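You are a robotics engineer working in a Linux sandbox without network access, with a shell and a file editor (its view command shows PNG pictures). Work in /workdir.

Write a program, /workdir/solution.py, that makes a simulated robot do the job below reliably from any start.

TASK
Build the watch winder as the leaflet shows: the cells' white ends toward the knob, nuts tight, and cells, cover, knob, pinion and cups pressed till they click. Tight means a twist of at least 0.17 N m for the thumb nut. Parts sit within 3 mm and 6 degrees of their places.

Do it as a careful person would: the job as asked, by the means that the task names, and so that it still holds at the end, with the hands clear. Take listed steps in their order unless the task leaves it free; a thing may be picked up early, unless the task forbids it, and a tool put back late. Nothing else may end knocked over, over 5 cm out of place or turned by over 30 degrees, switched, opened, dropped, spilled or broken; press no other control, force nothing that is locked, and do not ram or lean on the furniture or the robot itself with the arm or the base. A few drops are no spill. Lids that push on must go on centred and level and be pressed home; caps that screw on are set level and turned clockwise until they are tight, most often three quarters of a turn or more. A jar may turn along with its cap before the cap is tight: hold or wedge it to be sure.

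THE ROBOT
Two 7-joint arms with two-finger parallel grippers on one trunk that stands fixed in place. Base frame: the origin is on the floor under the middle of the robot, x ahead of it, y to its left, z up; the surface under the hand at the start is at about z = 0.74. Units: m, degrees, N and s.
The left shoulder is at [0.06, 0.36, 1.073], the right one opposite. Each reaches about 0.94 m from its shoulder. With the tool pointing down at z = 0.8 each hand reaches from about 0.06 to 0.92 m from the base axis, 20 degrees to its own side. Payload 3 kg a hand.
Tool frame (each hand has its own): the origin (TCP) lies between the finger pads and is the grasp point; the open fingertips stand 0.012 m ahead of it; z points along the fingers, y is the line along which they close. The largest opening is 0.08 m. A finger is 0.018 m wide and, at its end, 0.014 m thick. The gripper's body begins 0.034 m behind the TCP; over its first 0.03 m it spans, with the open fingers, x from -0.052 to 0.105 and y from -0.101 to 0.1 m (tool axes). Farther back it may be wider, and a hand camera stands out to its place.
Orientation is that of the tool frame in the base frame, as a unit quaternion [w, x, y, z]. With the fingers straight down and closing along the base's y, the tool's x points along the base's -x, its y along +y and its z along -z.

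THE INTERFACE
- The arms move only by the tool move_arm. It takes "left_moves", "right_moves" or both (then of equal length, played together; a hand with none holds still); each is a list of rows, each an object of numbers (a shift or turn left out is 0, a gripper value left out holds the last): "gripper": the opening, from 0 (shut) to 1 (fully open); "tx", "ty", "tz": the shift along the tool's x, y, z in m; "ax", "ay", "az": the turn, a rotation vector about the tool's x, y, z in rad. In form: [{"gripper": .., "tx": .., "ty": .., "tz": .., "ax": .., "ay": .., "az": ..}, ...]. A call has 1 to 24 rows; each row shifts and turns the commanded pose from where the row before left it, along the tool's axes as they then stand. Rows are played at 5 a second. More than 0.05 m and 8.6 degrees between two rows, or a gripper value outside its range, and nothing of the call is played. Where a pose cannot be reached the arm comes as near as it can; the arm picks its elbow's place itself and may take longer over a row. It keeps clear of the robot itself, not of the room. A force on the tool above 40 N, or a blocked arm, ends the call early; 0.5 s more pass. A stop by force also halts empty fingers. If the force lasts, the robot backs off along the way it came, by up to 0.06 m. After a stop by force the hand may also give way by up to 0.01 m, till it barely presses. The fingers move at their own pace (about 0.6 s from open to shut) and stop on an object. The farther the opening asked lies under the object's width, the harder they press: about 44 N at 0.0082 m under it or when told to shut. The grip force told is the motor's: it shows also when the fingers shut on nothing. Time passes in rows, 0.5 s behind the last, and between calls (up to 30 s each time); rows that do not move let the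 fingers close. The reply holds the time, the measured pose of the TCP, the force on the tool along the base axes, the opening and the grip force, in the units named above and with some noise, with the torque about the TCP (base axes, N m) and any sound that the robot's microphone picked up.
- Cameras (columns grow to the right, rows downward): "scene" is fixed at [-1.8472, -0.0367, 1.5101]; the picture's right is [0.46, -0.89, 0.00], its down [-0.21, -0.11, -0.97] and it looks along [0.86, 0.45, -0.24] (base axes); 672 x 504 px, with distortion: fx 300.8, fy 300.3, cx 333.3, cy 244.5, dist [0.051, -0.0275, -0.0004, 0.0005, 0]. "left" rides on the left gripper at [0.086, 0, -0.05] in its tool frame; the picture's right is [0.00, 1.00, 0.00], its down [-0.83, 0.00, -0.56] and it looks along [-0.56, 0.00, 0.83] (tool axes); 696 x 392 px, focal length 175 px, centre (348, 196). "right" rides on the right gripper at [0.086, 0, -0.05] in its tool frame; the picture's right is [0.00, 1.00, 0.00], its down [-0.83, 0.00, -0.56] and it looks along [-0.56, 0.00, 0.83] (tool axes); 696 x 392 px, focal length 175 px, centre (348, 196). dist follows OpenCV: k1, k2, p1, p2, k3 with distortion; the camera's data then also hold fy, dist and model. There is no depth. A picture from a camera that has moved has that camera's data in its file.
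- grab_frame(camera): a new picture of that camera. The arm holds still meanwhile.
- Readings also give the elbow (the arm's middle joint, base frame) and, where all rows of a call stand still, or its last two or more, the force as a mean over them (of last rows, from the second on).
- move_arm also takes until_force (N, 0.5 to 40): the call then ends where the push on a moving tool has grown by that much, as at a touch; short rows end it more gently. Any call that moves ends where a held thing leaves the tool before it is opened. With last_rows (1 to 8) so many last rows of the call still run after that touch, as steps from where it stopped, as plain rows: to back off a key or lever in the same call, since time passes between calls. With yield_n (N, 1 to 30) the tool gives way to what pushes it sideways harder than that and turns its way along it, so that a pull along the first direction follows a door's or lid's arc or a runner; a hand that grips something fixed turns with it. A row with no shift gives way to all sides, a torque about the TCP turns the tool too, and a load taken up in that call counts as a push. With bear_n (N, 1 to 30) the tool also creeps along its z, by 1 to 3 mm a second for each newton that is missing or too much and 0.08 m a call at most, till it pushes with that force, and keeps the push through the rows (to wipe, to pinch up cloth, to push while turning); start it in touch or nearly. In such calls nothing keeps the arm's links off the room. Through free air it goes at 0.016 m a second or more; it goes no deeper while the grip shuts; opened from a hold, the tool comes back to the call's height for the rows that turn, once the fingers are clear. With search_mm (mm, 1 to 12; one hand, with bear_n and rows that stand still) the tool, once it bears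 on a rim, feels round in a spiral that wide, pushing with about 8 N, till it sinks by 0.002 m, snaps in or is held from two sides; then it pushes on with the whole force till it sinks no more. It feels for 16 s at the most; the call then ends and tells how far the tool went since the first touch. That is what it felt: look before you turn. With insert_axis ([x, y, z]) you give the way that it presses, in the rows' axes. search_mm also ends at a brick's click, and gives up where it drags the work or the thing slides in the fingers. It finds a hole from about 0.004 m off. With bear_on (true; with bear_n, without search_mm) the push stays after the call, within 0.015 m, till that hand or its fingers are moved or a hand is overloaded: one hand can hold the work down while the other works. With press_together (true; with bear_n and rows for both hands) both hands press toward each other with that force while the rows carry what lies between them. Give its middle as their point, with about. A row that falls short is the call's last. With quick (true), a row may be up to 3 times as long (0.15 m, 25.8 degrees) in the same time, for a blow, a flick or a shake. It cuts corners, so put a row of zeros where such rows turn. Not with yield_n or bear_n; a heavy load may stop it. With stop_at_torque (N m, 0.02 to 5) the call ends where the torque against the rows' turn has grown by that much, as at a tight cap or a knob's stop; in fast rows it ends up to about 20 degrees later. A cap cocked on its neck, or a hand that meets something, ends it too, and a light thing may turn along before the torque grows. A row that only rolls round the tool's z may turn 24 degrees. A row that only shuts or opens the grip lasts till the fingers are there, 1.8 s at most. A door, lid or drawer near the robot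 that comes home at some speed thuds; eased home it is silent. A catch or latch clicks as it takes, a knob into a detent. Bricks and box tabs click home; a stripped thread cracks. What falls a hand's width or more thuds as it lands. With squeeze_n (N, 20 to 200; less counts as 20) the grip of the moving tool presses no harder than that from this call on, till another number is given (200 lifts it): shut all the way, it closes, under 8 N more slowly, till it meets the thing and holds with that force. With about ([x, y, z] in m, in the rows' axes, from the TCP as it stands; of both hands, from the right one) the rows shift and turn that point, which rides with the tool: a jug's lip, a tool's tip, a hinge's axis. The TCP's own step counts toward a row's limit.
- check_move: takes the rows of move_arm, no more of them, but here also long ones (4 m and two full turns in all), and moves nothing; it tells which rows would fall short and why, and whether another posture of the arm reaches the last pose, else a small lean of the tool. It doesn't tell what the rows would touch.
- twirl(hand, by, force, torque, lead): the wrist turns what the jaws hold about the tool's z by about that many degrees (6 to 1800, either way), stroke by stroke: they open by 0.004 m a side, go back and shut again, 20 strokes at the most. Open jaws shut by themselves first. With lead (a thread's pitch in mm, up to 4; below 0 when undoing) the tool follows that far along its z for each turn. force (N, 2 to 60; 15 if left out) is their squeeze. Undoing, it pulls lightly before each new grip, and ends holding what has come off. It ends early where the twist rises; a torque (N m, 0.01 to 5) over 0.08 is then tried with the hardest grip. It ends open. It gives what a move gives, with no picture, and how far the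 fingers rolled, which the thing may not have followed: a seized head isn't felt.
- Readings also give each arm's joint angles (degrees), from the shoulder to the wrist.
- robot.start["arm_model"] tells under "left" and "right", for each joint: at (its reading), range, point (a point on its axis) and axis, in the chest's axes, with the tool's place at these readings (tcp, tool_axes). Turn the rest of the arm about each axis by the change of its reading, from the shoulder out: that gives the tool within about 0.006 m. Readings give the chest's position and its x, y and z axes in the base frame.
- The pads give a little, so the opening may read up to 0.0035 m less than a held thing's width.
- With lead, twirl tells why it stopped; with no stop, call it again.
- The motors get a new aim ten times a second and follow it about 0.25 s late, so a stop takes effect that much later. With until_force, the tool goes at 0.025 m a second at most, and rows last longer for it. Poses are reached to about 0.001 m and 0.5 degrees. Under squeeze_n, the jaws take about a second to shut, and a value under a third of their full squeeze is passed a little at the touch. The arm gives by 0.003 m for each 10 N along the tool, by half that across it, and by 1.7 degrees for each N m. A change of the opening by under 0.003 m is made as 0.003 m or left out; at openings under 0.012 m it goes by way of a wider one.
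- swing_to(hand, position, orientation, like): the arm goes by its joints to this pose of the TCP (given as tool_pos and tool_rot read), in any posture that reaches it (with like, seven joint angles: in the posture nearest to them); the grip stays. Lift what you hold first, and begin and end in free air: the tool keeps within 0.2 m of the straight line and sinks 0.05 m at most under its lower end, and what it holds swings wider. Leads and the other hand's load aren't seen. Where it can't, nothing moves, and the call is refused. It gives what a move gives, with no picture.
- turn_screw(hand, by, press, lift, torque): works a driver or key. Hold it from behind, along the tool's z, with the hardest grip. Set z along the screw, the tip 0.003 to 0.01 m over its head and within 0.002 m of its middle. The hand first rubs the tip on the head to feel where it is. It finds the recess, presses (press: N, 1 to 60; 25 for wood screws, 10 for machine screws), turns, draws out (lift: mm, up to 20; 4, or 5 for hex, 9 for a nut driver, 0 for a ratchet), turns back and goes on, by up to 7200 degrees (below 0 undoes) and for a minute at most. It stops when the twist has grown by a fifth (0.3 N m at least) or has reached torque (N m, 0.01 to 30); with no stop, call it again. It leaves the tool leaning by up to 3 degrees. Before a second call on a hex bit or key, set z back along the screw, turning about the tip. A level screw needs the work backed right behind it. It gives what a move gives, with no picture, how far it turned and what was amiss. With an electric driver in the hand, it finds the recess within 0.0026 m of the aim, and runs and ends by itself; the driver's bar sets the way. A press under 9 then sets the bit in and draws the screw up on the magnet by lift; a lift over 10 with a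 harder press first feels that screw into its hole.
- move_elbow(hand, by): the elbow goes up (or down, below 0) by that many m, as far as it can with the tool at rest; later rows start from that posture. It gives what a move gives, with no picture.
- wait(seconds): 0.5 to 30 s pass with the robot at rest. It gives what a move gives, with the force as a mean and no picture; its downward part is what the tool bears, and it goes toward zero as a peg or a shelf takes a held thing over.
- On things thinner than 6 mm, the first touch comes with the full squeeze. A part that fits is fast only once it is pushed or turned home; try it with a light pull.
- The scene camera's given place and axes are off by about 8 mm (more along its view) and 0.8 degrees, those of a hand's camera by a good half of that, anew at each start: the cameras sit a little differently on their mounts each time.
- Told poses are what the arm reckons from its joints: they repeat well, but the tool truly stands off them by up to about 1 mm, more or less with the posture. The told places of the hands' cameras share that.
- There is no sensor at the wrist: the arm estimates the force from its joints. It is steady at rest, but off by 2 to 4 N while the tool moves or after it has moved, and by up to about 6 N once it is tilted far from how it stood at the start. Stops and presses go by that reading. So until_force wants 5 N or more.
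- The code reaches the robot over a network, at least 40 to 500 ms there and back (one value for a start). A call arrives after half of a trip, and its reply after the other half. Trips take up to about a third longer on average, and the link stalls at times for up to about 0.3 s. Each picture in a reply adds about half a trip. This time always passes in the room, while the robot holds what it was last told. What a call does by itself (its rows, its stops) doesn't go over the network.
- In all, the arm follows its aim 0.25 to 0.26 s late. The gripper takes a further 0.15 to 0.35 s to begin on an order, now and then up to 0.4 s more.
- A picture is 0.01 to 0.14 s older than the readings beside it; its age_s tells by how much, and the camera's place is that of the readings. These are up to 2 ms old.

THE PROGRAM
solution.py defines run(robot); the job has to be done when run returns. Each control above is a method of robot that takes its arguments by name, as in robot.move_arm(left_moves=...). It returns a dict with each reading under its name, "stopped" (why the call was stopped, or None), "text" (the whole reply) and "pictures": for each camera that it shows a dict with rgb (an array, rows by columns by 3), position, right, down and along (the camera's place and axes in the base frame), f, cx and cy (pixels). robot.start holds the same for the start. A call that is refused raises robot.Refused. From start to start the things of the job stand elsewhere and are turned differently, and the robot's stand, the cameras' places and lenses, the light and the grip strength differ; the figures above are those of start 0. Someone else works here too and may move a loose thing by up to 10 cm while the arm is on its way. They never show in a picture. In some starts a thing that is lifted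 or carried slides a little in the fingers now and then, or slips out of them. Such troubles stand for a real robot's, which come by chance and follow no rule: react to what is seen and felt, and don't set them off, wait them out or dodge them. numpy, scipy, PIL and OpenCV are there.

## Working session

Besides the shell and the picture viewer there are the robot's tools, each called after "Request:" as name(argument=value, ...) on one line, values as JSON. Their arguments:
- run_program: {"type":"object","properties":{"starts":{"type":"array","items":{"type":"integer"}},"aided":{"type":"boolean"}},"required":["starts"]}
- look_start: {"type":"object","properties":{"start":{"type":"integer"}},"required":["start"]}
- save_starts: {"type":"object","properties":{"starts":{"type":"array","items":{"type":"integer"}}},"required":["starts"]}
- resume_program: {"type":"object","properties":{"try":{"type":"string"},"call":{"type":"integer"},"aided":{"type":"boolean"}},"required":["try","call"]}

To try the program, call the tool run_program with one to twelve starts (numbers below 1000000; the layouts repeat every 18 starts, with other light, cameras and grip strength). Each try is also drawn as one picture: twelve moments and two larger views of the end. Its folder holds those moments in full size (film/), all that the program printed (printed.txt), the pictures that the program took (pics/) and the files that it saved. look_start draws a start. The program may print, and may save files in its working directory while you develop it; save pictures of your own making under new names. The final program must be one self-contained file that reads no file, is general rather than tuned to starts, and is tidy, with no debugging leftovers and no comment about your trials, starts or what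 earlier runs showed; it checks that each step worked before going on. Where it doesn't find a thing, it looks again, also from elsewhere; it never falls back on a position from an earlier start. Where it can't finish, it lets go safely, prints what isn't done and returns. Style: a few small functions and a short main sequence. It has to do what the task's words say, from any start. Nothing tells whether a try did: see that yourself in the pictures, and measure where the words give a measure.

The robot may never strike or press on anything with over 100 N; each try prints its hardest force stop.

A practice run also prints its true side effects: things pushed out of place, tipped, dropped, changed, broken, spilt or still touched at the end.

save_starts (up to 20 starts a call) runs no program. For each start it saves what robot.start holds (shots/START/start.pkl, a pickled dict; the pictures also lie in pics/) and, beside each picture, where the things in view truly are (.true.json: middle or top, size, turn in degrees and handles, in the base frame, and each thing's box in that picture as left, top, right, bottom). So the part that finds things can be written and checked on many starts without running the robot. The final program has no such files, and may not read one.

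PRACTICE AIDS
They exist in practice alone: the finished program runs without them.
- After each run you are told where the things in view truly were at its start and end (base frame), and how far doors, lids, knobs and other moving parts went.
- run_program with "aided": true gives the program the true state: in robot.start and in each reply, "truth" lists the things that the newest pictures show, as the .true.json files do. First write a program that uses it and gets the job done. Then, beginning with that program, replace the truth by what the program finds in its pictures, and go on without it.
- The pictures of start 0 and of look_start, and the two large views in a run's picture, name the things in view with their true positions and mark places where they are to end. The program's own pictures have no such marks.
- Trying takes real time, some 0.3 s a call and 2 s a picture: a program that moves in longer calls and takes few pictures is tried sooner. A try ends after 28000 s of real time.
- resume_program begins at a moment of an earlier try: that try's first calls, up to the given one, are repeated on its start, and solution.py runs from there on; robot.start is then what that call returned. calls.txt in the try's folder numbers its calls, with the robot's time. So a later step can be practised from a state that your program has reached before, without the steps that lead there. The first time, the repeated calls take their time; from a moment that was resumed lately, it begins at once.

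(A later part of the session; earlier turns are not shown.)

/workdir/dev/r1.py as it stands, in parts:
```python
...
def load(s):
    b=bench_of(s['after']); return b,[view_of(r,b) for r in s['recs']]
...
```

```bash
cd /workdir; cat src/f_plans.py src/g_steps.py
```

```text
# ---------------------------------------------------------------- choosing grasps and places

SLANTS = list(itertools.product((0, 6.5, -6.5), (0, 15, -15, 30, -30), (0, 10, -10, 20, -20, 30, -30, 42, -42, 52, -52)))
LEANS = (-35, 52)  # as far as the hand can lean either way with the fingertips at the table
DRAGGED = (box(224, 110, 0, 40), box(20, 40, 0, 40, 0, -57))


@dataclass(eq=False)
class Grasp:
    """An arm's hold on a thing: the tool's pose in the thing's frame and the width between the pads."""

    arm: Arm
    thing: Thing
    offset: np.ndarray
    width: float

    @property
    def tool(self):
        return self.thing.pose @ self.offset

    @property
    def load(self):
        return Thing(self.thing.kind, self.arm.tool @ np.linalg.inv(self.offset))


def effort(arm, tool):
    return (arm.strain(tool) ** 4).sum() + 0.3 * (apart(arm.tool, arm.parking) < 0.02)


def leaned(place, yaw, lean, aside=0):
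    """A tool moved aside along its x and leaned about its closing axis, raised so that the fingers' corners come no lower."""
    turn = np.radians(lean)
    lift = (12 * np.cos(turn) + 9 * abs(np.sin(turn)) - 12) * MM
    return raised(hand_pose(np.array(place) * MM, yaw) @ twist((aside * MM, 0, 0, 0, turn, 0)), lift)


def grasps(bench, thing, slants=((0, 0, 0),)):
    """The grasps that reach the thing and are clear of all else, the square and easy ones first."""
    kind = thing.kind
    for aside, skew, lean in slants:
        offsets = [leaned((0, kind.middle[1] / MM * (yaw % 180 == 0), kind.grip), yaw + skew, lean, aside)
                   for yaw in range(0, 360, 15 if kind.round else 90)]
        choices = [Grasp(arm, thing, offset, kind.width(offset[:3, 1])) for arm in bench.arms for offset in offsets]
        for grasp in sorted(choices, key=lambda grasp: effort(grasp.arm, grasp.tool)):
            if (grasp.width < 0.065 and bench.allows(grasp.arm, grasp.tool, grasp.width + 10 * MM, but=thing)
                    and not Thing(HOUSING, grasp.tool).touches(thing, 3 * MM)):
                yield grasp


def seatings(bench, grasp, seat):
    """The turns of a grasped part at which the arm reaches its seat with the fingers across the base, easiest first."""
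    tools = {turn: seat.on(bench.base.pose) @ pose(yaw=turn) @ grasp.offset for turn in range(0, 360, seat.kind.period or 15)}
    return sorted((effort(grasp.arm, tool), turn) for turn, tool in tools.items()
                  if grasp.arm.strain(tool).max() < 1 and (seat.kind in WATCHES or abs(tool[:3, 1] @ bench.base.pose[:3, 1]) > 0.999))


def direct_grasp(bench, parts, seat):
    """The easiest upright grasp that takes one of the parts to the seat, if there is one."""
    rated = [(effort(grasp.arm, grasp.tool) + cost, grasp)
             for part in parts if not part.kind.tilt for grasp in grasps(bench, part) for cost, _ in seatings(bench, grasp, seat)[:1]]
    return min(rated, key=lambda pair: pair[0])[1] if rated else None


def turning_grasps(bench, thing):
    """The grasps that lean toward a toppled thing's top, the widest turns first."""
    kind = thing.kind
    slants = [(-3 * np.sign(lean), 0, lean) for lean in (LEANS if kind.round else (*LEANS, -20, 37))]
    return [grasp for grasp in grasps(bench, thing, slants)
            if kind.round or grasp.offset[1, 2] > 0.1 or kind.period == 180 and grasp.offset[1, 2] < -0.1]


def free_spots(bench, thing, others):
    """Places on the table with room for the thing and the fingers, the nearest first."""
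    spots = np.array(list(itertools.product(np.arange(0.3, 0.85, 0.015), np.arange(-0.55, 0.55, 0.015), [TABLE])))
    spots = spots[bench.table.holds(spots + (0, 0, 0.01), -thing.kind.size - 0.03)]
    room = cKDTree(np.vstack([carry(other.pose, other.kind.cloud)[:, :2] for other in others])).query(spots[:, :2])[0]
    for other in others:
        room[other.kind.solids[0].holds(carry(np.linalg.inv(other.pose), spots), 5 * MM)] = 0
    shortfall = np.maximum(thing.kind.corners[:, 1].max() + 0.045 - room, 0)
    order = np.argsort(np.linalg.norm(spots - thing.place, axis=1) + 30 * shortfall)
    return spots[order[shortfall[order] < 0.03]]


def stopover(bench, grasp, seat=None, keep_clear=(), tipped=np.eye(4)):
    """A pose on the table to which the grasp can take its thing, and from which that can go to its seat."""
    arm, kind, others = grasp.arm, grasp.thing.kind, [*bench.things(but=grasp.thing), *bench.shunned, *keep_clear]
    takers = [other for other in bench.arms if not seat or reaches_over(other, seat.on(bench.base.pose)[:3, 3])]
    for spot in free_spots(bench, grasp.thing, others):
        if any(reaches_over(other, spot, 0.9) for other in takers):
            places = [pose(spot, yaw) @ tipped for yaw in range(0, 360, 30)]
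            for place in sorted(places, key=lambda place: effort(arm, place @ grasp.offset))[:8]:
                if (bench.allows(arm, place @ grasp.offset, grasp.width + 10 * MM, but=grasp.thing, limit=0.95, margin=8 * MM)
                        and not any(Thing(kind, place).touches(other, 15 * MM) for other in others)):
                    was, grasp.thing.pose = grasp.thing.pose, place
                    onward = not seat or (turning_grasps(bench, grasp.thing) if kind.tilt else direct_grasp(bench, [grasp.thing], seat))
                    grasp.thing.pose = was
                    if onward:
                        return place
    return None


def turnover(bench, grasp):
    """A pose on the table at which the hand leans as far as it can the other way, and so stands its toppled thing up."""
    tipped = leaned((0, 0, 15), 0, LEANS[int(grasp.offset[2, 0] < 0)]) @ np.linalg.inv(grasp.offset)
    return stopover(bench, grasp, tipped=raised(tipped, max(0, -carry(tipped, grasp.thing.kind.corners)[:, 2].min())))


def reaches_over(arm, point, limit=0.99):
    return arm.strain(hand_pose(point + (0, 0, 0.02), arm.easy_yaw(point))).max() < limit


def workable(bench, base, spare=0.0):
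    """Whether a base in this pose leaves an upright hand room and reach at each seat and at the bridge."""
    places = np.array([seat.on(base)[:3, 3] for seat in SEATS])
    feet = carry(np.linalg.inv(bench.leaflet.pose), places) * (1, 1, 0)
    hands = [thing.pose @ leaned((0, 0, BRIDGE.grip), 0, 0) for thing in bench.loose if thing.kind is BRIDGE]
    return (not LEAFLET.solids[0].holds(feet, 0.08 + spare).any()
            and all(any(reaches_over(arm, place, 0.98 - spare / 0.24) for arm in bench.arms) for place in places)
            and not any(Thing(piece, hand).touches(Thing(BASE, base), 5 * MM + spare / 2)
                        for hand in hands for piece in (HOUSING, hand_shape(42))))


def base_route(bench):
    """Poses along which to slide the base to a workable place, and the loose things that lie in that way."""
    start, others = np.array([*bench.base.place[:2], yaw_of(bench.base.pose)]), bench.things(but=bench.base)
    points = np.vstack([carry(other.pose, other.kind.cloud) for other in others])
    owners = np.repeat(np.arange(len(others)), [len(other.kind.cloud) for other in others])
    near = (np.linalg.norm(points - bench.base.place, axis=1) < 0.35) & (points[:, 2] < TABLE + 0.04)
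    points, owners, best = points[near], owners[near], (np.inf, None, None)
    for change in itertools.product(np.arange(-0.15, 0.01, 0.01), np.arange(-0.1, 0.11, 0.02), range(-90, 91, 10)):
        cost = np.linalg.norm(np.multiply(change, (1, 1, 0.0015)))
        if cost < best[0]:
            route = [pose((x, y, TABLE), yaw) for x, y, yaw in np.linspace(start, start + change, 9)[1:]]
            swept = np.any([solid.holds(carry(np.linalg.inv(step), points), 8 * MM) for step in route for solid in DRAGGED], 0)
            in_way = [others[owner] for owner in set(owners[swept])]
            cost += sum(0.1 if thing in bench.loose and thing.kind is not BRIDGE else np.inf for thing in in_way)
            if cost < best[0] and workable(bench, route[-1], spare=0.012):
                best = cost, route, in_way
    if not best[1]:
        raise Trouble("there is no room to draw the base within reach")
    return best[1:]


def base_grasp(bench, route):
    """A grasp of the base, by the motor's pocket and the front edge, that can follow the route."""
    for lean, yaw, arm in itertools.product((0, 3, -3, 6, -6), (0, 180), bench.arms):
        offset = leaned((0, -23.5, BASE.grip + 6 - 12), yaw, lean) @ pose((0, 0, -6 * MM))
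        if all(bench.allows(arm, step @ offset, 0.071, but=bench.base) for step in (bench.base.pose, *route)):
            return Grasp(arm, bench.base, offset, 0.0625)
    raise Trouble("no hand gets hold of the base")


# ---------------------------------------------------------------- taking and setting down

def unmoved(before, after):
    return apart(before, after) < 6 * MM and abs(before - after).max() < 0.1


def approach(bench, grasp):
    """Looks at a thing twice on the way down to it; tells whether it lies as the grasp was chosen for."""
    arm, thing, chosen = grasp.arm, grasp.thing, grasp.tool
    for height in (TRAVEL, chosen[2, 3] + 55 * MM):
        bench.travel(arm, at_height(grasp.tool, height), opening=grasp.width + 10 * MM)
        view = arm.look()
        update_around(bench, view, thing.place)
        if not unmoved(chosen, grasp.tool):
            return False
    if measure(thing, [view], bench.things(but=thing)) < 0.3:
        bench.loose.remove(thing)
        raise Trouble(f"the {thing.kind.name} is not where it was")
    if thing.kind in WATCHES:
        turn_to_crown(thing, [view])
    return unmoved(chosen, grasp.tool) and bench.allows(arm, grasp.tool, grasp.width + 10 * MM, but=thing, limit=1.03, margin=0)


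def pick(bench, grasp):
    """Takes a thing up; tells whether it was there to be taken in that grasp."""
    arm, thing = grasp.arm, grasp.thing
    if not approach(bench, grasp):
        return False
    arm.sink(raised(grasp.tool, 35 * MM), grasp.tool)
    arm.settle(grasp.tool)
    arm.grip(0)
    bench.loose.remove(thing)
    if not min(map(thing.kind.width, np.eye(3)[:2])) - 4.5 * MM < arm.opening < grasp.width + 2.5 * MM:
        arm.let_go()
        raise Trouble(f"the fingers did not close on the {thing.kind.name}")
    held = np.linalg.inv(grasp.offset)
    held[[0, 2], 3] = carry(np.linalg.inv(arm.tool), thing.place)[[0, 2]]
    grasp.offset, arm.grasp = np.linalg.inv(held), grasp
    arm.lift(0.02)
    return True


def set_down(bench, grasp, place):
    arm, thing, goal = grasp.arm, grasp.thing, place @ grasp.offset
    bench.travel(arm, bench.over(arm, goal))
    update_around(bench, arm.look(), place[:3, 3])
    if any(Thing(thing.kind, place).touches(other, 5 * MM) for other in bench.things()):
        raise Trouble(f"the place for the {thing.kind.name} is taken")
    arm.move(raised(goal, -0.5 * MM), step=4 * MM, until_force=6)
    if arm.tool[2, 3] > goal[2, 3] + 9 * MM:
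        bench.shunned.append(Thing(thing.kind, place))
        raise Trouble(f"the {thing.kind.name} met something on its way down")
    arm.let_go()
    thing.pose = place
    bench.loose.append(thing)


def shift(bench, thing, seat=None, keep_clear=()):
    """Moves a thing to a free place on the table; if no hand gets at it, its nearest neighbour goes first."""
    nearest = sorted(bench.loose, key=lambda other: apart(other.pose, thing.pose))
    for other in [other for other in nearest[:3] if apart(other.pose, thing.pose) < 0.1 + other.kind.size]:
        for grasp in itertools.islice(grasps(bench, other, SLANTS), 4):
            place = stopover(bench, grasp, seat, keep_clear) if other is thing else stopover(bench, grasp, None, [other, *keep_clear])
            if place is not None:
                if pick(bench, grasp):
                    set_down(bench, grasp, place)
                return
    raise Trouble(f"no hand can bring the {thing.kind.name} nearer")


def stand_up(bench, thing, seat):
    """Turns a toppled thing back by about a right angle and looks how it has come to lie."""
    for grasp in turning_grasps(bench, thing):
        place = turnover(bench, grasp)
        if place is not None:
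            if pick(bench, grasp):
                set_down(bench, grasp, place)
                inspect(bench, thing)
            return
    shift(bench, thing, seat)


def take(bench, seat):
    """Takes up a part in a grasp that brings it to its seat, by way of other places if need be."""
    for _ in range(12):
        parts = bench.parts(seat.kind)
        if not parts:
            raise Trouble(f"the {seat.kind.name} is not to be seen")
        grasp = direct_grasp(bench, parts, seat)
        if not grasp:
            part = min(parts, key=lambda part: apart(part.pose, seat.on(bench.base.pose)))
            (stand_up if part.kind.tilt else shift)(bench, part, seat)
        elif pick(bench, grasp):
            return grasp
    raise Trouble(f"the {seat.kind.name} could not be taken up")


def drag_base(bench, route):
    """Slides the base along the route by its motor pocket and its front edge."""
    grasp = base_grasp(bench, route)
    arm = grasp.arm
    for height in (TRAVEL, TABLE + 0.07):
        bench.travel(arm, at_height(grasp.tool, height), opening=grasp.width + 8.5 * MM)
        if locate_base(bench, [arm.look()]) > 10 * MM:
            return
    arm.settle(raised(grasp.tool, 35 * MM))
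    if arm.press(raised(grasp.tool, 4 * MM)) > 0 and arm.wiggle(grasp.tool) > 4 * MM:
        raise Trouble("the finger did not find the motor's pocket")
    arm.move(at_height(arm.tool, grasp.tool[2, 3]))
    arm.grip(0)
    for step in route:
        if not arm.move(step @ grasp.offset, step=8 * MM):
            break
    bench.base.pose = at_height(pose(grasp.load.place, yaw_of(grasp.load.pose)), TABLE)
    arm.let_go()
    bench.travel(arm, at_height(arm.tool, TRAVEL))
    locate_base(bench, [arm.look()])


def bring_base_in_reach(bench):
    for _ in range(8):
        if workable(bench, bench.base.pose):
            return
        route, in_way = base_route(bench)
        if in_way:
            shift(bench, in_way[0], keep_clear=[Thing(BASE, step) for step in route])
        else:
            drag_base(bench, route)
    raise Trouble("the base is still out of reach")


# ---------------------------------------------------------------- fitting

def aim(bench, grasp, seat):
    """Brings a held part down over its seat, measuring the base on the way."""
    arm = grasp.arm
    for _ in range(3):
        turns = seatings(bench, grasp, seat)
        if not turns:
            break
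        grasp.offset, bench.last_grasp = pose(yaw=turns[0][1]) @ grasp.offset, grasp
        bench.travel(arm, bench.over(arm, bench.goal(grasp, seat)))
        if locate_base(bench, [arm.look()]) < 6 * MM:
            arm.sink(raised(bench.goal(grasp, seat), (seat.guide + 12) * MM))
            view = arm.look()
            check_hold(grasp, view)
            if locate_base(bench, [view]) < 6 * MM:
                return
    raise Trouble(f"the {seat.kind.name} does not get to its seat")


def check_hold(grasp, view):
    """Makes up for a part having slid down in the fingers."""
    load = grasp.load
    if refine([load], [view], (0.4, 0.4, 4, 0, 0, 0), reaches=(6, 3, 2, 1.5)) < 0.15:
        raise Trouble(f"the {load.kind.name} sits askew in the fingers")
    slide = grasp.load.place[2] - load.place[2]
    if slide > 1.5 * MM:
        grasp.offset = raised(grasp.offset, slide)


def insert(arm, seat, goal):
    """Feels a held part onto its guide and pushes it down; a nut is left on top of its thread."""
    hung, arm.clicked = (seat.stop + 3) * MM, False
    for _ in range(3):
        arm.settle(raised(goal, (seat.guide + 3) * MM))
        height = arm.press(goal)
        if height > hung:
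            height = arm.wiggle(goal)
        if height < hung:
            break
    else:
        raise Trouble(f"the {seat.kind.name} does not go in")
    if seat.kind is not NUT and (seat.click or height > 1.5 * MM) and not arm.clicked:
        arm.press(at_height(arm.tool, goal[2, 3]), 12 if seat.kind.shiny else 24)


def press_home(arm, seat, goal):
    """Presses a part with the shut fingertips till it clicks."""
    top = at_height(goal, TABLE + (seat.place[2] + seat.click + 12) * MM)
    arm.grip(0)
    arm.settle(raised(top, 12 * MM))
    height = arm.press(top)
    if height < (seat.stop + 2) * MM:
        height = arm.press(top, 26)
    arm.lift()
    if not arm.clicked and height > 1 * MM:
        raise Trouble(f"the {seat.kind.name} does not click")


def screw_down(arm, goal):
    """Spins a nut down in strokes over the wrist's whole range, and tightens it by the twist."""
    roll, rows = 23.9, 11
    start = hand_pose(goal[:3, 3] + (0, 0, 1.5 * MM), arm.easy_yaw(goal[:3, 3]) + roll * rows / 2)
    arm.grasp = None
    for _ in range(8):
        arm.grip(0.03)
        arm.play([{"az": -np.radians(roll)}] * max(1, round((roll * rows / 2 - arm.wrist_turn(arm.tool)) / roll)))
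        arm.move(start)
        arm.settle(start)
        arm.play([{"gripper": 0}] + [{"az": np.radians(roll), "tz": roll / 360 * MM}] * rows, squeeze_n=25)
    arm.grip(0.03)
    arm.play([{"az": -np.radians(roll)}] * 5)
    stops = 0
    for _ in range(5):
        arm.settle(hand_pose(start[:3, 3], arm.easy_yaw(goal[:3, 3])))
        arm.call(arm.robot.twirl, hand=arm.name, by=720, force=60, torque=0.25, lead=1)
        stops += "torque asked" in arm.text
        if stops == 2:
            return
    raise Trouble("the thumb nut does not come tight")


def seen_in_seat(bench, arm, seat, least):
    """The part that the arm's camera sees in or just over a seat, if there is one."""
    part = Thing(seat.kind, raised(seat.on(bench.base.pose), seat.stop / 3 * MM))
    if refine([part], [arm.look()], (1, 1, 3, 0, 0, 0), [bench.base, *bench.seated()], (5, 3, 2, 1.5)) > least:
        return part
    return None


def confirm(bench, arm, seat):
    """Looks whether a part that has been let go lies in its seat; one that stands high counts as loose again."""
    part = seen_in_seat(bench, arm, seat, 0.25)
    if not part:
        raise Trouble(f"the {seat.kind.name} is not in its seat")
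    if part.place[2] > TABLE + (seat.place[2] + 3.5) * MM:
        bench.loose.append(part)
        raise Trouble(f"the {seat.kind.name} stands too high")


def left_in_seat(bench, seat):
    """Whether an earlier attempt has left a missing part in its seat; the hand stays over it."""
    grasp = bench.last_grasp
    if not (grasp and bench.missing(seat.kind)):
        return False
    bench.travel(grasp.arm, raised(bench.goal(grasp, seat), (seat.stop + 40) * MM), opening=grasp.width + 10 * MM)
    locate_base(bench, [grasp.arm.look()])
    grasp.arm.clicked = False
    return bool(seen_in_seat(bench, grasp.arm, seat, 0.4))


def fit(bench, seat):
    """Takes a part, puts it in its seat and makes it fast."""
    if not left_in_seat(bench, seat):
        grasp = take(bench, seat)
        aim(bench, grasp, seat)
        insert(grasp.arm, seat, bench.goal(grasp, seat))
    arm, goal = bench.last_grasp.arm, bench.goal(bench.last_grasp, seat)
    if seat.kind is NUT:
        screw_down(arm, goal)
    arm.let_go()
    if seat.click and not arm.clicked:
        press_home(arm, seat, goal)
    if not arm.clicked:
        confirm(bench, arm, seat)
    bench.done.append(seat)
    bench.last_grasp = None


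# ---------------------------------------------------------------- the job

def free_hands(bench):
    """Sets down whatever a hand still holds."""
    for arm in bench.arms:
        if arm.grasp:
            place = stopover(bench, arm.grasp)
            if place is None:
                raise Trouble(f"there is no room to set the {arm.grasp.thing.kind.name} down")
            arm.lift()
            thing = arm.grasp.thing
            set_down(bench, arm.grasp, place)
            inspect(bench, thing)


def persist(bench, step, *arguments, attempts=8):
    """Runs a step with free hands; if it fails, again after a new look round."""
    for attempt in range(attempts):
        try:
            free_hands(bench)
            if attempt or not bench.surveys:
                survey(bench)
            return step(bench, *arguments)
        except (Trouble, ValueError, IndexError, cv2.error) as trouble:
            print(f"Attempt {attempt + 1}: {trouble}.")
    raise Trouble("the attempts are used up")


def run(robot):
    bench = Bench(robot)
    try:
        persist(bench, bring_base_in_reach)
        for seat in SEATS:
            persist(bench, fit, seat)
        print("The watch winder is built.")
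    except Trouble as trouble:
        print(f"Stopped: {trouble}. Not fitted: {', '.join(seat.kind.name for seat in SEATS[len(bench.done):])}.")
    try:
        persist(bench, Bench.park, attempts=3)
    except Trouble:
        print("The arms are not parked.")
```

```bash
cd /workdir; for f in log.py rl.py dl.py ed.py r4.py r8.py w1.py w2.py x5.py v2.py i6.py; do echo "=== $f"; cat dev/$f; done; cat dev/sm.sh dev/ev.sh dev/L.sh
```

```text
=== log.py


# ======== development logging
import pickle, re, time, os
np.set_printoptions(precision=2,suppress=True,linewidth=200)
LOG=open('log.txt','w'); T0=time.time(); DEV=dict(n=0,clock=0,truth=[],views=[],bench=None,seen={})
def log(*a): print(*a,file=LOG); LOG.flush()
def pstr(T): return np.r_[T[:3,3]*1000,Rotation.from_matrix(T[:3,:3]).as_euler('xyz',degrees=True)].round(1)
def _extra(t): return ' | '.join(l for l in t.split('\n') if not re.match(r'(left|right|clock|chest)',l)).replace("the force on the tool changed by as much as was asked; the commanded pose now lies on the row's line, as far along as the tool got",'TOUCH')[:400]
_call=Arm.call
def _call2(self,control,**kw):
    def ctl(**kw):
        r=control(**kw); DEV['n']+=1; DEV['clock']=r['clock']; h=self.name; rows=kw.get(h+'_moves')
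        w,x,y,z=r[h+'_tool_rot']; T=pose(r[h+'_tool_pos'],turn=Rotation.from_quat([x,y,z,w]).as_matrix())
        o={k:v for k,v in kw.items() if not k.endswith('_moves') and k!='hand'}
        log(f"    #{DEV['n']} {r['clock']:.1f} {h[0]} {len(rows) if rows else '-'}{o or ''} {(T[:3,3]*1000).round(1)} yaw {yaw_of(T[:3,:3]@DOWN):.1f} lean {np.linalg.norm(lean_of(T)):.1f} j {[round(j) for j in r[h+'_joint angles']]} F {[round(f) for f in r[h+'_contact_force']]} w {r[h+'_grip_width']*1000:.1f} g {r[h+'_grasp_force']} {_extra(r['text'])}")
        return r
    return _call(self,ctl,**kw)
Arm.call=_call2
def _look(self):
    r=self.robot.grab_frame(camera=self.name); DEV['n']+=1; pic=r['pictures'][self.name]; v=View(pic,self); v.n=DEV['n']; v.truth=r.get('truth') or []
    b=DEV['bench']; g=self.grasp
    rec=dict(n=v.n,arm=self.name,pic={k:x for k,x in pic.items() if k!='rgb'},tool=self.tool,opening=self.opening,mount=self.mount,truth=v.truth,held=g and (g.thing.kind.name,g.offset),state=_state(b))
    with open('views.pkl','ab') as f: pickle.dump(rec,f)
    if not DEV.get('saved') is None or True: cv2.imwrite(f'v{v.n}.png',pic['rgb'][:,:,::-1])
    DEV['view']=v; log(f'    #{v.n} look {self.name}'); return v
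Arm.look=_look
def _kn(k): return k.name+(f'#{k.upright.postures.index(k)}' if k.tilt else '')
def _state(b):
    return dict(done=len(b.done),surveys=b.surveys,mounts=[a.mount.round(7).tolist() for a in b.arms],table=b.table and b.table.corners.round(4).tolist(),
        things=[(_kn(t.kind),t.pose.round(6).tolist()) for t in (b.leaflet,b.base,*b.rests,*b.loose) if t],
        held=[a.grasp and (_kn(a.grasp.thing.kind),a.grasp.offset.round(6).tolist(),a.grasp.width) for a in b.arms])
NAMES={'base':'winder base','bridge':'brass bridge','cover':'cell cover','cup':'watch cup','pinion':'red pinion','knob':'speed knob'}
def _true(view,kind,p):
    c=[t for t in view.truth if t['name']==NAMES.get(kind.name,kind.name)]
    if not c: return 'no truth'
    t=min(c,key=lambda t:np.linalg.norm(np.array(t['centre'][:2])-p[:2,3]))
    d=p[:3,:3].T@(np.array([*t['centre'][:2],t['foot_top_z'][0]])-p[:3,3])*1000
    return f"true {d.round(1)} h {(t['foot_top_z'][1]-t['foot_top_z'][0])*1000:.0f} dyaw {wrap(t['yaw']-yaw_of(p),kind.period or 360) if kind.period else 0:.0f} tilt {t['tilt']}"
def _wrap(name,before=None,after=None):
    f=globals()[name]
    def g(*a,**k):
        if before: before(*a,**k)
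        try: r=f(*a,**k)
        except Trouble as e: log(f'  !{name}: {e}'); raise
        except Exception as e:
            import traceback; log(f'  !{name}: CRASH',traceback.format_exc()); raise
        if after: after(r,*a,**k)
        return r
    globals()[name]=g
def _fit_before(b,seat):
    log(f"FIT {SEATS.index(seat)} {seat.kind.name} call {DEV['n']} clock {DEV['clock']:.0f} real {time.time()-T0:.0f}")
    with open('states.txt','a') as f: f.write(repr((DEV['n'],_state(b)))+'\n')
_wrap('fit',_fit_before)
_wrap('take_stock',None,lambda r,b,views,kinds: log(' stock',pstr(b.base.pose),len(b.loose),'of',len(SEATS)-len(b.done),' '.join(f'{_kn(t.kind)}{(t.place[:2]*1000).round()}' for t in b.loose)))
_wrap('update_stock',None,lambda r,b,views: log(' stock',pstr(b.base.pose),len(b.loose),'of',len(SEATS)-len(b.done),' '.join(f'{_kn(t.kind)}{(t.place[:2]*1000).round()}' for t in b.loose)))
_wrap('left_in_seat',None,lambda r,b,seat: r and log(' LEFT IN SEAT'))
_wrap('calibrate',None,lambda r,b,arm,marks: log(' mount',arm.name,pstr(arm.mount)))
_wrap('approach',lambda b,g: log(f' approach {_kn(g.thing.kind)} {g.arm.name} {pstr(g.thing.pose)} lean {np.linalg.norm(lean_of(g.tool)):.0f} strain {g.arm.strain(g.tool)}'),
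      lambda r,b,g: log('  there',r,_kn(g.thing.kind),pstr(g.thing.pose),'agree %.2f'%measure(Thing(g.thing.kind,g.thing.pose),[DEV['view']],b.things(but=g.thing),(1.5,)),_true(DEV['view'],g.thing.kind,g.thing.pose)))
def _insp0(b,t): DEV['i0']=DEV['n']; DEV['l0']=[x for x in b.loose if x is not t]
def _insp(r,b,t):
    f=[x for x in b.loose if x not in DEV['l0']]
    log(f" INSPECT {DEV['i0']} {DEV['n']} {_kn(t.kind)} {pstr(t.pose)[:2]} ->",*([_kn(f[0].kind),pstr(f[0].pose),_true(DEV['view'],t.kind,f[0].pose)] if f else ['nothing',_true(DEV['view'],t.kind,t.pose)]))
_wrap('inspect',_insp0,_insp)
_wrap('set_down',lambda b,g,p: log(f' set_down {g.thing.kind.name} {pstr(p)}'))
_wrap('drag_base',lambda b,route: log(' drag',pstr(b.base.pose),pstr(route[-1])))
_wrap('locate_base',None,lambda r,b,views: log('  base moved %.1f'%(r*1000),pstr(b.base.pose)[[0,1,5]],'agree %.2f'%measure(Thing(BASE,b.base.pose),views,[*b.seated(),*b.loose,*b.loads()],(1.5,)),_true(views[-1],BASE,b.base.pose)))
def _hold(grasp,view):
    t=grasp.load; p=t.pose; a=refine([t],[view],(2,2,2,4,4,0 if t.kind.round else 2),(),(5,3,2,1.5))
    D=np.linalg.inv(view.tool); d=(D[:3,:3]@(t.place-p[:3,3]))*1000; r=D[:3,:3]@Rotation.from_matrix(t.pose[:3,:3]@p[:3,:3].T).as_rotvec(degrees=True)
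    log('  hold agree %.2f'%a,d.round(1),r.round(1),_true(view,t.kind,p))
_wrap('check_hold',_hold)
def _seated(r,bench,arm,seat):
    v=DEV['view']; home=seat.on(bench.base.pose); t=Thing(seat.kind,home); a=refine([t],[v],(1,1,3,2,2,0 if t.kind.round else 2),[bench.base,*bench.seated()])
    if seat.kind in WATCHES: turn_to_crown(t,[v])
    log('  SEATED',seat.kind.name,'click',arm.clicked,'agree %.2f'%a,pstr(np.linalg.inv(home)@t.pose),_true(v,seat.kind,home))
_wrap('confirm',None,_seated)
_st=Arm.straighten
def _st2(self): log('  straighten',self.name); _st(self)
Arm.straighten=_st2
for _n,_sig in (('press',0),('wiggle',0)):
    def _mk(n,f):
        def g(self,goal,*a,**k):
            r=f(self,goal,*a,**k); log(f'  {n}{a}{k or ""} h {r*1000:.1f} off {((self.tool-goal)[:2,3]*1000).round(1)} click {self.clicked}'); return r
        return g
    setattr(Arm,_n,_mk(_n,getattr(Arm,_n)))
_binit=Bench.__init__
def _binit2(self,robot):
    _binit(self,robot); DEV['bench']=self
    if 'STATE' in globals():
        DEV['n'],s=STATE; KD={_kn(k):k for u in[BASE,LEAFLET,CELL_REST,BRIDGE_REST,*PARTS] for k in u.postures}; c=np.array(s['table']); self.table=Solid(c[:4]/MM,c[4:]/MM,edges=''); self.surveys=s['surveys']; self.stocked=True
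        for a,m,h in zip(self.arms,s['mounts'],s['held']):
            a.mount=np.array(m); a.grasp=h and Grasp(a,Thing(KD[h[0]],np.eye(4)),np.array(h[1]),h[2])
        for n,p in s['things']:
            t=Thing(KD[n],np.array(p))
            if n=='leaflet': self.leaflet=t
            elif n=='base': self.base=t
            elif 'rest' in n: self.rests.append(t)
            else: self.loose.append(t)
        self.done=SEATS[:s['done']]
Bench.__init__=_binit2
if 'STATE' in globals():
    def run(robot):
        bench=Bench(robot)
        for seat in SEATS[len(bench.done):globals().get('UNTIL',99)]: persist(bench,fit,seat)
=== rl.py
from dl import *
import sys
KD={k.name+(f'#{i}' if i else ''):k for u in[BASE,LEAFLET,CELL_REST,BRIDGE_REST,*PARTS] for i,k in enumerate(u.postures)}
NAMES={'base':'winder base','bridge':'brass bridge','cover':'cell cover','cup':'watch cup','pinion':'red pinion','knob':'speed knob'}
class FR: start={f'{h}_{k}':v for h,s in(('left',1),('right',-1)) for k,v in dict(tool_rot=[0,0,1,0],tool_pos=[0.35,0.55*s,1.05],grip_width=0.08,**{'joint angles':[0]*7}).items()}
def recs(run):
    out={}
    with open(f'/workdir/runs/{run}/views.pkl','rb') as f:
        while True:
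            try: r=pickle.load(f); r['run']=run; out[r['n']]=r
            except EOFError: return out
def bench_of(s):
    b=Bench(FR())
    if s['table']: c=np.array(s['table']); b.table=Solid(c[:4]/MM,c[4:]/MM,edges='')
    for a,m,h in zip(b.arms,s['mounts'],s['held']):
        a.mount=np.array(m); a.grasp=h and Grasp(a,Thing(KD[h[0]],np.eye(4)),np.array(h[1]),h[2])
    for n,p in s['things']:
        t=Thing(KD[n],np.array(p))
        if n=='leaflet': b.leaflet=t
        elif n=='base': b.base=t
        elif 'rest' in n: b.rests.append(t)
        else: b.loose.append(t)
    b.done=SEATS[:s['done']]; b.surveys=s['surveys']; return b
def view_of(r,b):
    arm=b.arms[r['arm']=='right']; arm.tool,arm.opening=r['tool'],r['opening']
    v=View(dict(r['pic'],rgb=cv2.imread(f"/workdir/runs/{r['run']}/v{r['n']}.png")[:,:,::-1].copy()),arm); v.truth=r['truth']; v.n=r['n']; return v
def at(run,n):
    r=recs(run)[n]; b=bench_of(r['state']); return b,view_of(r,b)
def draw(ch,table,things,g=0.0022):
    a=ch.colours(0.012,g)[0]*[1,1,2]
    l=np.stack([a[...,2]+(2*a[...,0]+a[...,1])/3,a[...,2]+(-a[...,0]+a[...,1])/3,a[...,2]-(a[...,0]+2*a[...,1])/3],-1)
    im=np.ascontiguousarray(np.clip(np.exp(l)*120,0,255).astype(np.uint8)[...,::-1])
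    if table: cv2.polylines(im,[np.int32((table.corners[:4,:2]-ch.low)/g)],True,(255,0,0))
    for t in things:
        cv2.polylines(im,[cv2.convexHull(np.int32((carry(t.pose,t.kind.corners)[:,:2]-ch.low)/g+0.5))],True,(0,255,0))
        cv2.putText(im,t.kind.name[:7],np.int32((t.place[:2]-ch.low)/g+[8,-8]),0,0.35,(255,255,255))
    return im
=== dl.py
import glob,pickle,types,json,time,os
import numpy as np
np.set_printoptions(precision=2,suppress=True,linewidth=220)
SRC=''.join(open(f).read() for f in sorted(glob.glob('/workdir/src/*.py')))
exec(compile(SRC,'SRC','exec'),globals())
class FakeArm:
    def __init__(s,name): s.name=name; s.mount=np.eye(4)
def mkview(pic,arm):
    arm.tool=pose(pic['tool_pos'],turn=pic['tool_R']); arm.opening=pic['grip']; v=View(pic,arm); v.pic=pic; return v
def loadset(run):
    arms={h:FakeArm(h) for h in ('left','right')}; V={}
    for f in sorted(glob.glob(f'/workdir/runs/{run}/v_*.pkl')):
        n=os.path.basename(f)[2:-4]; V[n]=mkview(pickle.load(open(f,'rb')),arms[n.split('_')[0]])
    truth={}
    for v in V.values():
        for t in v.pic['truth']: truth[(t['name'],tuple(t['centre']))]=t
    return arms,V,list(truth.values())
RUNS=[os.path.basename(p) for p in sorted(glob.glob('/workdir/runs/00[67]_*'))]
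def mstr(m): return np.r_[m[:3,3]*1000,Rotation.from_matrix(m[:3,:3]).as_rotvec(degrees=True)]
def pstr(T): return np.r_[T[:3,3]*1000,Rotation.from_matrix(T[:3,:3]).as_euler('xyz',degrees=True)]
def overlay(view,things,blockers=(),sz=380,pad=6):
    P=[outline(t,view,blockers)[1] for t in things]; uv=np.vstack(P)
    if len(uv)==0: return np.zeros((sz,sz,3),np.uint8)
    c=(uv.min(0)+uv.max(0))/2; r=(uv.max(0)-uv.min(0)).max()/2+pad; k=sz/(2*r)
    M=np.array([[k,0,sz/2-k*c[0]],[0,k,sz/2-k*c[1]]])
    im=cv2.warpAffine(view.image[...,::-1].astype(np.uint8),M,(sz,sz),flags=cv2.INTER_CUBIC)
    for q in uv@M[:,:2].T+M[:,2]: cv2.circle(im,(int(q[0]*16),int(q[1]*16)),10,(0,255,0),-1,cv2.LINE_AA,4)
    return im
def sheet(ims,n,path='/workdir/pics/a.png'):
    ims=list(ims)
    while len(ims)%n: ims.append(ims[0]*0)
    cv2.imwrite(path,np.vstack([np.hstack(ims[i:i+n]) for i in range(0,len(ims),n)]))
=== ed.py
def _p(f): return '/workdir/'+f if '/' in f else f'/workdir/src/{f}.py'
def sub(f,a,b):
    f=_p(f); s=open(f).read(); assert s.count(a)==1,(f,a,s.count(a)); open(f,'w').write(s.replace(a,b))
def between(f,a,b,new):
    f=_p(f); s=open(f).read(); i=s.index(a); j=s.index(b,i) if b else len(s); open(f,'w').write(s[:i]+new+s[j:])
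=== r4.py
from r1 import *
import dl
from multiprocessing import Pool
RUNS=[os.path.basename(d) for p in sys.argv[1:] for d in sorted(glob.glob(f'/workdir/runs/{p}_*'))]
def f(run):
    R=recs(run); txt=open(f'/workdir/runs/{run}/log.txt').read(); head=txt.split(' mount right')[0]
    s1,cal=re.split(r'\n stock',head)[:2]
    b=Bench(FR()); V=[view_of(R[int(n)],b) for n in re.findall(r'#(\d+) look',s1)]; C=[view_of(R[int(n)],b) for n in re.findall(r'#(\d+) look',cal)]
    t0=time.time(); b.table,b.leaflet=Chart(V[:8]).table()
    dl.look_from=lambda bench,arm,tools:[v for v in C if v.arm is arm]
    take_stock(b,V,(BRIDGE,CUP))
    for a in b.arms: calibrate(b,a,[b.base,*b.loose])
    take_stock(b,V,PARTS)
    old=[R[n] for n in sorted(R) if n>C[-1].n][0]['state']['mounts']
    dm=np.array([mstr(np.linalg.inv(m)@a.mount) for m,a in zip(old,b.arms)])
    T=truths(dict(recs=[R[v.n] for v in V])); bad=[]; nt=0
    for t in [b.base,*b.rests,*b.loose]:
        c=[np.linalg.norm(t.place[:2]-x['centre'][:2]) for x in T if x['name']==NAMES.get(t.kind.name,t.kind.name)]
        if not c: nt+=1
        elif min(c)>0.004: bad.append((t.kind.name,round(min(c)*1000)))
    return f"{run} miss {[k.name for k in PARTS if b.missing(k)]} bad {bad} notruth {nt} rests {len(b.rests)} dmount {abs(dm[:,:3]).max():.2f} {abs(dm[:,3:]).max():.2f} {time.time()-t0:.0f}s"
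if __name__=='__main__':
    with Pool(2) as P:
        for l in P.imap(f,RUNS): print(l)
=== r8.py
from r1 import *
from multiprocessing import Pool
RUNS=[os.path.basename(d) for p in sys.argv[1:] for d in sorted(glob.glob(f'/workdir/runs/{p}'))]
def first(run):
    R=recs(run); txt=open(f'/workdir/runs/{run}/log.txt').read(); head=txt.split(' mount right')[0]
    s1,cal=re.split(r'\n stock',head)[:2]; ns=[int(n) for n in re.findall(r'#(\d+) look',s1)]; nc=[int(n) for n in re.findall(r'#(\d+) look',cal)]
    b=bench_of([R[n] for n in sorted(R) if n>nc[-1]][0]['state'])
    return b,[view_of(R[n],b) for n in ns],[view_of(R[n],b) for n in nc]
def f(run):
    b,V,C=first(run); old=b.leaflet.pose; _,l2=Chart(V[:8]).table(); _,l3=Chart(V).table()
    t=Thing(LEAFLET,l3.pose); g=0
    ims=[]
    v=min(V,key=lambda v:np.linalg.norm(v.camera[:3,3]-l3.place))
    ch=Chart(V,None,(),l3.place[:2]-(0.12,0.3),l3.place[:2]+(0.1,0.3)); im=draw(ch,None,[],0.0015) if 0 else None
    a=ch.colours(0,0.0015)[0]*[1,1,2]
    l=np.stack([a[...,2]+(2*a[...,0]+a[...,1])/3,a[...,2]+(-a[...,0]+a[...,1])/3,a[...,2]-(a[...,0]+2*a[...,1])/3],-1)
    im=np.ascontiguousarray(np.clip(np.exp(l)*110,0,255).astype(np.uint8)[...,::-1])[:399,:145]
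    for P,c in ((old,(0,0,255)),(l2.pose,(0,255,0)),(l3.pose,(255,0,0))):
        cv2.polylines(im,[np.int32((carry(P,LEAFLET.corners[:4])[:,:2]-ch.low)/0.0015)],True,c)
    cv2.putText(im,run[9:],(2,12),0,0.45,(0,255,255))
    return im
if __name__=='__main__':
    with Pool(2) as P: sheet(P.map(f,RUNS),9)
=== w1.py
from rl import *
ims=[]
def crop(v,P,half,sz=260):
    c=v.project(P); r=half*175/carry(np.linalg.inv(v.camera),P)[2]; k=sz/(2*r)
    M=np.array([[k,0,sz/2-k*c[0]],[0,k,sz/2-k*c[1]]]); im=cv2.warpAffine(v.image[...,::-1].astype(np.uint8),M,(sz,sz),flags=cv2.INTER_CUBIC); cv2.putText(im,str(v.n),(2,12),0,0.45,(0,255,255)); return im
for run,ns,P,h in (('030_start10',(959,965,971,989,1001),(0.548,-0.311,0.777),0.035),('030_start11',(482,486,490,535,539),(0.437,0.133,0.76),0.06)):
    R=recs(run)
    for n in ns:
        n=max(x for x in R if x<=n); b=bench_of(R[n]['state']); ims.append(crop(view_of(R[n],b),np.array(P),h))
from r8 import first
b,V,C=first('030_start1'); P=np.array((0.807,-0.05,0.777))
for v in sorted(V,key=lambda v:np.linalg.norm(v.camera[:3,3]-P))[:3]: ims.append(crop(v,P,0.06))
R=recs('030_start1'); P=np.array((0.849,-0.119,0.777)); V=[view_of(R[n],b) for n in R if 821<n<=857]
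for v in sorted(V,key=lambda v:np.linalg.norm(v.camera[:3,3]-P))[:2]: ims.append(crop(v,P,0.06))
sheet(ims,5)
=== w2.py
from r8 import *
b,V,C=first('030_start1'); ch=b.chart(V); print(pstr(b.leaflet.pose),b.table.corners[:4,:2])
for cl in ([b.leaflet,b.base],b.claimed()):
  for sc,t in list(ch.matches(GOLD_WATCH,cl,5)):
    p=t.place.copy(); a=measure(t,ch.nearest(t),reaches=(5,3,2,1.5)); print(round(sc,2),round(a,2),(p*1000).round(),(t.place*1000).round())
  print()
a=ch.colours(0.033,0.003)[0]; i,j=np.int32(((0.807,-0.05)-ch.low)/0.003); print(a[j,i-9:i+10:2].T)
cv2.imwrite('/workdir/pics/a.png',draw(ch,b.table,b.things(),0.0015))
=== x5.py

# ======== development: deliberate drops
DROP=dict(p=0.4,left=None,grasp=None,rng=None,count={})
_play=Arm.play
def _play2(self,rows,**o):
    g=self.grasp
    if DROP['rng'] is None: DROP['rng']=np.random.default_rng(int(self.robot.start['left_tool_pos'][0]*1e4)+globals().get('SEED',0))
    if g and g is not DROP['grasp']:
        k=len(DEV['bench'].done); DROP['grasp']=g; DROP['left']=DROP['rng'].integers(2,16) if DROP['rng'].random()<DROP['p'] and DROP['count'].get(k,0)<2 else None
    if g and DROP['left'] is not None and not o:
        i=DROP['left']; DROP['left']-=len(rows)
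        if i<len(rows):
            DROP['left']=None; T=self.tool.copy()
            for r in rows[:i+3]: T=T@twist(np.array([r.get(a,0) for a in('tx','ty','tz','ax','ay','az')]))
            load=Thing(g.thing.kind,at_height(T@np.linalg.inv(g.offset),TABLE+0.005))
            if not load.touches(DEV['bench'].base,0.01) and not BASE.solids[0].holds(carry(np.linalg.inv(DEV['bench'].base.pose),load.place),0.01):
                rows=[dict(r) for r in rows[:i+4]]; rows[i]['gripper']=min(1,(self.opening+0.006)/0.08); k=len(DEV['bench'].done); DROP['count'][k]=DROP['count'].get(k,0)+1
                self.grasp=None; _play(self,rows); log('  FAKE left the tool',g.thing.kind.name,pstr(self.tool@np.linalg.inv(g.offset)))
                raise Trouble(f'the {g.thing.kind.name} was dropped')
    return _play(self,rows,**o)
Arm.play=_play2
=== v2.py
from rl import *
# v2.py run n n n ... : whole views with all believed things drawn
run=sys.argv[1]; R=recs(run); ims=[]
for n in map(int,sys.argv[2:]):
    n=max(x for x in R if x<=n); b=bench_of(R[n]['state']); v=view_of(R[n],b); im=v.image[...,::-1].copy()
    for t in [*b.things(),*b.loads()]:
        for q in outline(t,v,[])[1]: cv2.circle(im,(int(q[0]*16),int(q[1]*16)),6,(0,255,0),-1,cv2.LINE_AA,4)
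    cv2.putText(im,f'{run} {n}',(2,12),0,0.45,(0,255,255)); ims.append(im)
sheet(ims,2)
=== i6.py
from i4 import *
from multiprocessing import Pool
if len(sys.argv)>1: ITEMS=[it for it in ITEMS if it['kind'].name in sys.argv[1:]]
def f(i):
    it=ITEMS[i]; b,V=load(it); kind=it['kind']; t0=time.time()
    if it['truth']: b.loose=[t for t in b.loose if not(t.kind.upright is kind and np.linalg.norm(t.place[:2]-it['truth']['centre'][:2])<0.01)]
    g=guess(b,V,kind,*around(Thing(kind,pose((*it['p'],TABLE))),0.045))
    return [dict(ev=r,k=kind.postures.index(t.kind),pose=t.pose) for r,t in g],time.time()-t0
if __name__=='__main__':
    with Pool(2) as P: res=P.map(f,range(len(ITEMS)),1)
    pickle.dump(res,open('/tmp/g6.pkl','wb')); print('max time',max(r[1] for r in res))
    import collections; D=collections.defaultdict(list)
    for it,(g,_) in zip(ITEMS,res):
        if label(it) is None: print('unlabelled',it['key'],it['kind'].name,g and (g[0]['k'],round(g[0]['ev'])),end='; '); continue
        if not g or not ok(it,g[0]) or g[0]['ev']<=0: print('\nBAD',it['key'],it['kind'].name,label(it),g and (g[0]['k'],round(g[0]['ev'])),[round(t['ev']) for t in g if ok(it,t)][:1])
        else: D[it['kind'].name,label(it)//45].append(round(g[0]['ev']))
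        if it['kind'] is BRIDGE and g: print('\nbridge',it['key'],pstr(g[0]['pose']),it['truth'],round(g[0]['ev']))
    print({k:(len(v),min(v)) for k,v in D.items()})
#!/bin/bash
# sm.sh RUNNO : troubles and key events of each start of a run
for d in /workdir/runs/$1_*; do echo "== $(basename $d) $(grep '^FIT' $d/log.txt | tail -1)"; grep -E '^FIT|^  !|passed its limit|left the tool|thud|crack|^ drag' $d/log.txt | awk '/^FIT/{f=$2" "$3;next}{print "  ["f"] "$0}' | sed -E 's/ j \[[^]]*\]//; s/stops so far[^|]*\|//; s/\(the readings.*//' | cut -c1-${2:-210}; done
#!/bin/bash
# ev.sh RUN FROM TO: events without the moves
awk -v a=${2:-0} -v b=${3:-99999} '/^    #/{n=substr($1,2)+0; next} n>=a&&n<=b{print n":"$0}' /workdir/runs/$1/log.txt | grep -vE 'straighten|base moved [01]\.|: approach|: mount' | sed -E "s/  +/ /g; s/ 740\. 0\. 0\.//; s/ click False//; s/\[ /[/g" | cut -c1-${4:-150}
#!/bin/bash
# L.sh RUN FROM TO [width]: log lines between two call numbers
awk -v a=$2 -v b=$3 '/^    #/{n=substr($1,2)+0} n>=a&&n<=b' /workdir/runs/$1/log.txt | sed -E "s/head pan[^|]*\|?//; s/stops so far[^|]*\|?//; s/; the commanded pose.*//; s/\(the readings.*//; s/  +/ /g; s/\{'squeeze_n': 200\}//; s/the (left|right) tool went since the first touch/went/" | cut -c1-${4:-200}
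```

```bash
cd /workdir; head -30 truth_all.txt; cat dev/r1.py; python3 - <<'E'
import glob,json,numpy as np,collections
D=collections.defaultdict(list)
for f in glob.glob('/workdir/shots/*/pics/*.true.json')+glob.glob('/workdir/shots/*/*.true.json'):
    j=json.load(open(f))
    j=j if isinstance(j,list) else j.get('things',j)
    try:
        for t in j: D[t['name']].append(t['centre'][:2])
    except Exception as e: print(f,e); break
for k,v in D.items():
    v=np.array(v); print(k,len(v),v.min(0),v.max(0))
E
```

```text
-- 0
   brass bridge [0.523, -0.037, 0.757] [0.216, 0.032, 0.006] -89.0 0 [0.754, 0.76] 
   cell [0.735, 0.134, 0.747] [0.05, 0.014, 0.014] -7.0 0 [0.74, 0.754] 
   cell [0.785, 0.374, 0.747] [0.05, 0.014, 0.014] -129.0 0 [0.74, 0.754] 
   cell cover [0.494, 0.376, 0.75] [0.125, 0.028, 0.021] 111.0 0 [0.74, 0.761] 
   gold watch [0.724, -0.333, 0.758] [0.052, 0.052, 0.037] -140.0 0 [0.74, 0.777] 
   large gear [0.615, 0.145, 0.756] [0.047, 0.047, 0.032] 5.0 0 [0.74, 0.772] 
   large gear [0.861, 0.376, 0.756] [0.047, 0.047, 0.032] -44.0 0 [0.74, 0.772] 
   motor [0.567, 0.404, 0.759] [0.02, 0.024, 0.038] -148.0 0 [0.74, 0.778] 
   red pinion [0.725, 0.202, 0.747] [0.015, 0.015, 0.014] -119.0 0 [0.74, 0.754] 
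   silver watch [0.789, -0.22, 0.758] [0.052, 0.052, 0.037] -177.0 0 [0.74, 0.777] 
   small gear [0.485, 0.216, 0.747] [0.019, 0.019, 0.013] 93.0 0 [0.74, 0.753] 
   small gear [0.799, 0.18, 0.747] [0.019, 0.019, 0.013] 75.0 0 [0.74, 0.753] 
   spacer [0.596, 0.209, 0.754] [0.016, 0.016, 0.029] -27.0 0 [0.74, 0.769] 
   spacer [0.665, 0.271, 0.754] [0.016, 0.016, 0.029] 48.0 0 [0.74, 0.769] 
   thumb nut [0.831, -0.283, 0.747] [0.024, 0.024, 0.013] -54.0 0 [0.74, 0.753] 
   winder base [0.734, -0.092, 0.775] [0.224, 0.11, 0.07] -3.0 0 [0.74, 0.81] 
-- 1
   brass bridge [0.535, -0.03, 0.757] [0.216, 0.032, 0.006] -90.0 0 [0.754, 0.76] 
   cell [0.54, 0.327, 0.747] [0.05, 0.014, 0.014] -11.0 0 [0.74, 0.754] 
   cell [0.679, 0.382, 0.747] [0.05, 0.014, 0.014] 10.0 0 [0.74, 0.754] 
   cell cover [0.706, 0.22, 0.75] [0.125, 0.028, 0.021] -73.0 0 [0.74, 0.761] 
   gold watch [0.807, -0.05, 0.758] [0.052, 0.052, 0.037] 118.0 0 [0.74, 0.777] 
   large gear [0.512, 0.41, 0.756] [0.047, 0.047, 0.032] 129.0 0 [0.74, 0.772] 
   large gear [0.81, 0.112, 0.756] [0.047, 0.047, 0.032] 15.0 0 [0.74, 0.772] 
   motor [0.596, 0.284, 0.759] [0.02, 0.024, 0.038] -85.0 0 [0.74, 0.778] 
   red pinion [0.649, 0.278, 0.747] [0.015, 0.015, 0.014] 163.0 0 [0.74, 0.754] 
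   silver watch [0.792, -0.252, 0.758] [0.052, 0.052, 0.037] -68.0 0 [0.74, 0.777] 
   small gear [0.576, 0.416, 0.747] [0.019, 0.019, 0.013] 31.0 0 [0.74, 0.753] 
   small gear [0.616, 0.157, 0.747] [0.019, 0.019, 0.013] 136.0 0 [0.74, 0.753] 
from rl import *
import re
def surveys(pat):
    out=[]
    for d in sorted(glob.glob('/workdir/runs/'+pat)):
        run=os.path.basename(d); R=recs(run); ns=sorted(R); G={}
        for n in ns:
            r=R[n]
            if abs(r['tool'][2,3]-0.93)<0.004 and abs(yaw_of(r['tool'][:3,:3]@DOWN))<2 and not r['held']: G.setdefault(r['state']['surveys'],[]).append(r)
        for k,rs in G.items():
            rs=[r for i,r in enumerate(rs) if r['n']-rs[0]['n']<60]
            nxt=[R[n] for n in ns if n>rs[-1]['n']]
            if nxt and len(rs)>8: out.append(dict(run=run,k=k,recs=rs,after=nxt[0]['state'],key=f'{run[1:3]}.{run[9:]}:{rs[-1]["n"]}'))
    return out
def truths(s):
    T={}
    for r in s['recs']:
        for t in r['truth']:
            if not any(k[0]==t['name'] and np.linalg.norm(np.array(k[1:])-t['centre'][:2])<0.005 for k in T): T[(t['name'],*t['centre'][:2])]=t
    return list(T.values())
def lost(pats=('029_*','028_*','025_*')):
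    out=[]
    for s in [s for p in pats for s in surveys(p) if s['k']>1]:
        b=bench_of(s['after'])
        for kind in PARTS:
            if b.missing(kind)>0:
                c=[t for t in truths(s) if t['name']==NAMES.get(kind.name,kind.name) and t['foot_top_z'][0]<0.76 and t['foot_top_z'][0]>0.73
                   and not any(np.linalg.norm(o.place[:2]-t['centre'][:2])<0.015 for o in b.things() if o.kind.upright is kind)]
                if c and not any(o['kind'] is kind and o['run']==s['run'] and o['truth'][0]['centre']==c[0]['centre'] for o in out): out.append(dict(s,kind=kind,truth=c))
    return out
def load(s):
    b=bench_of(s['after']); return b,[view_of(r,b) for r in s['recs']]
if __name__=='__main__':
    L=lost(); print(len(L))
    for s in L: print(s['key'],len(s['recs']),s['kind'].name,[(t['centre'][:2],t['tilt']) for t in s['truth']],end=' | ')
winder base 54 [ 0.51  -0.262] [0.787 0.059]
motor 54 [ 0.318 -0.18 ] [0.924 0.404]
small gear 102 [ 0.341 -0.095] [0.822 0.502]
large gear 108 [ 0.359 -0.041] [0.885 0.472]
spacer 105 [ 0.329 -0.106] [0.856 0.48 ]
brass bridge 54 [ 0.357 -0.199] [0.614 0.044]
gold watch 54 [ 0.457 -0.576] [ 0.883 -0.05 ]
silver watch 54 [ 0.497 -0.545] [ 0.892 -0.096]
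cell 108 [ 0.436 -0.149] [0.895 0.445]
cell cover 54 [0.382 0.183] [0.789 0.496]
red pinion 51 [ 0.413 -0.079] [0.82 0.31]
thumb nut 51 [ 0.377 -0.544] [0.872 0.023]
watch cup 6 [ 0.44  -0.439] [ 0.469 -0.375]
speed knob 3 [ 0.686 -0.361] [ 0.686 -0.361]
leaflet 3 [ 0.805 -0.032] [ 0.805 -0.032]
bridge rest 3 [ 0.374 -0.053] [ 0.374 -0.053]
```

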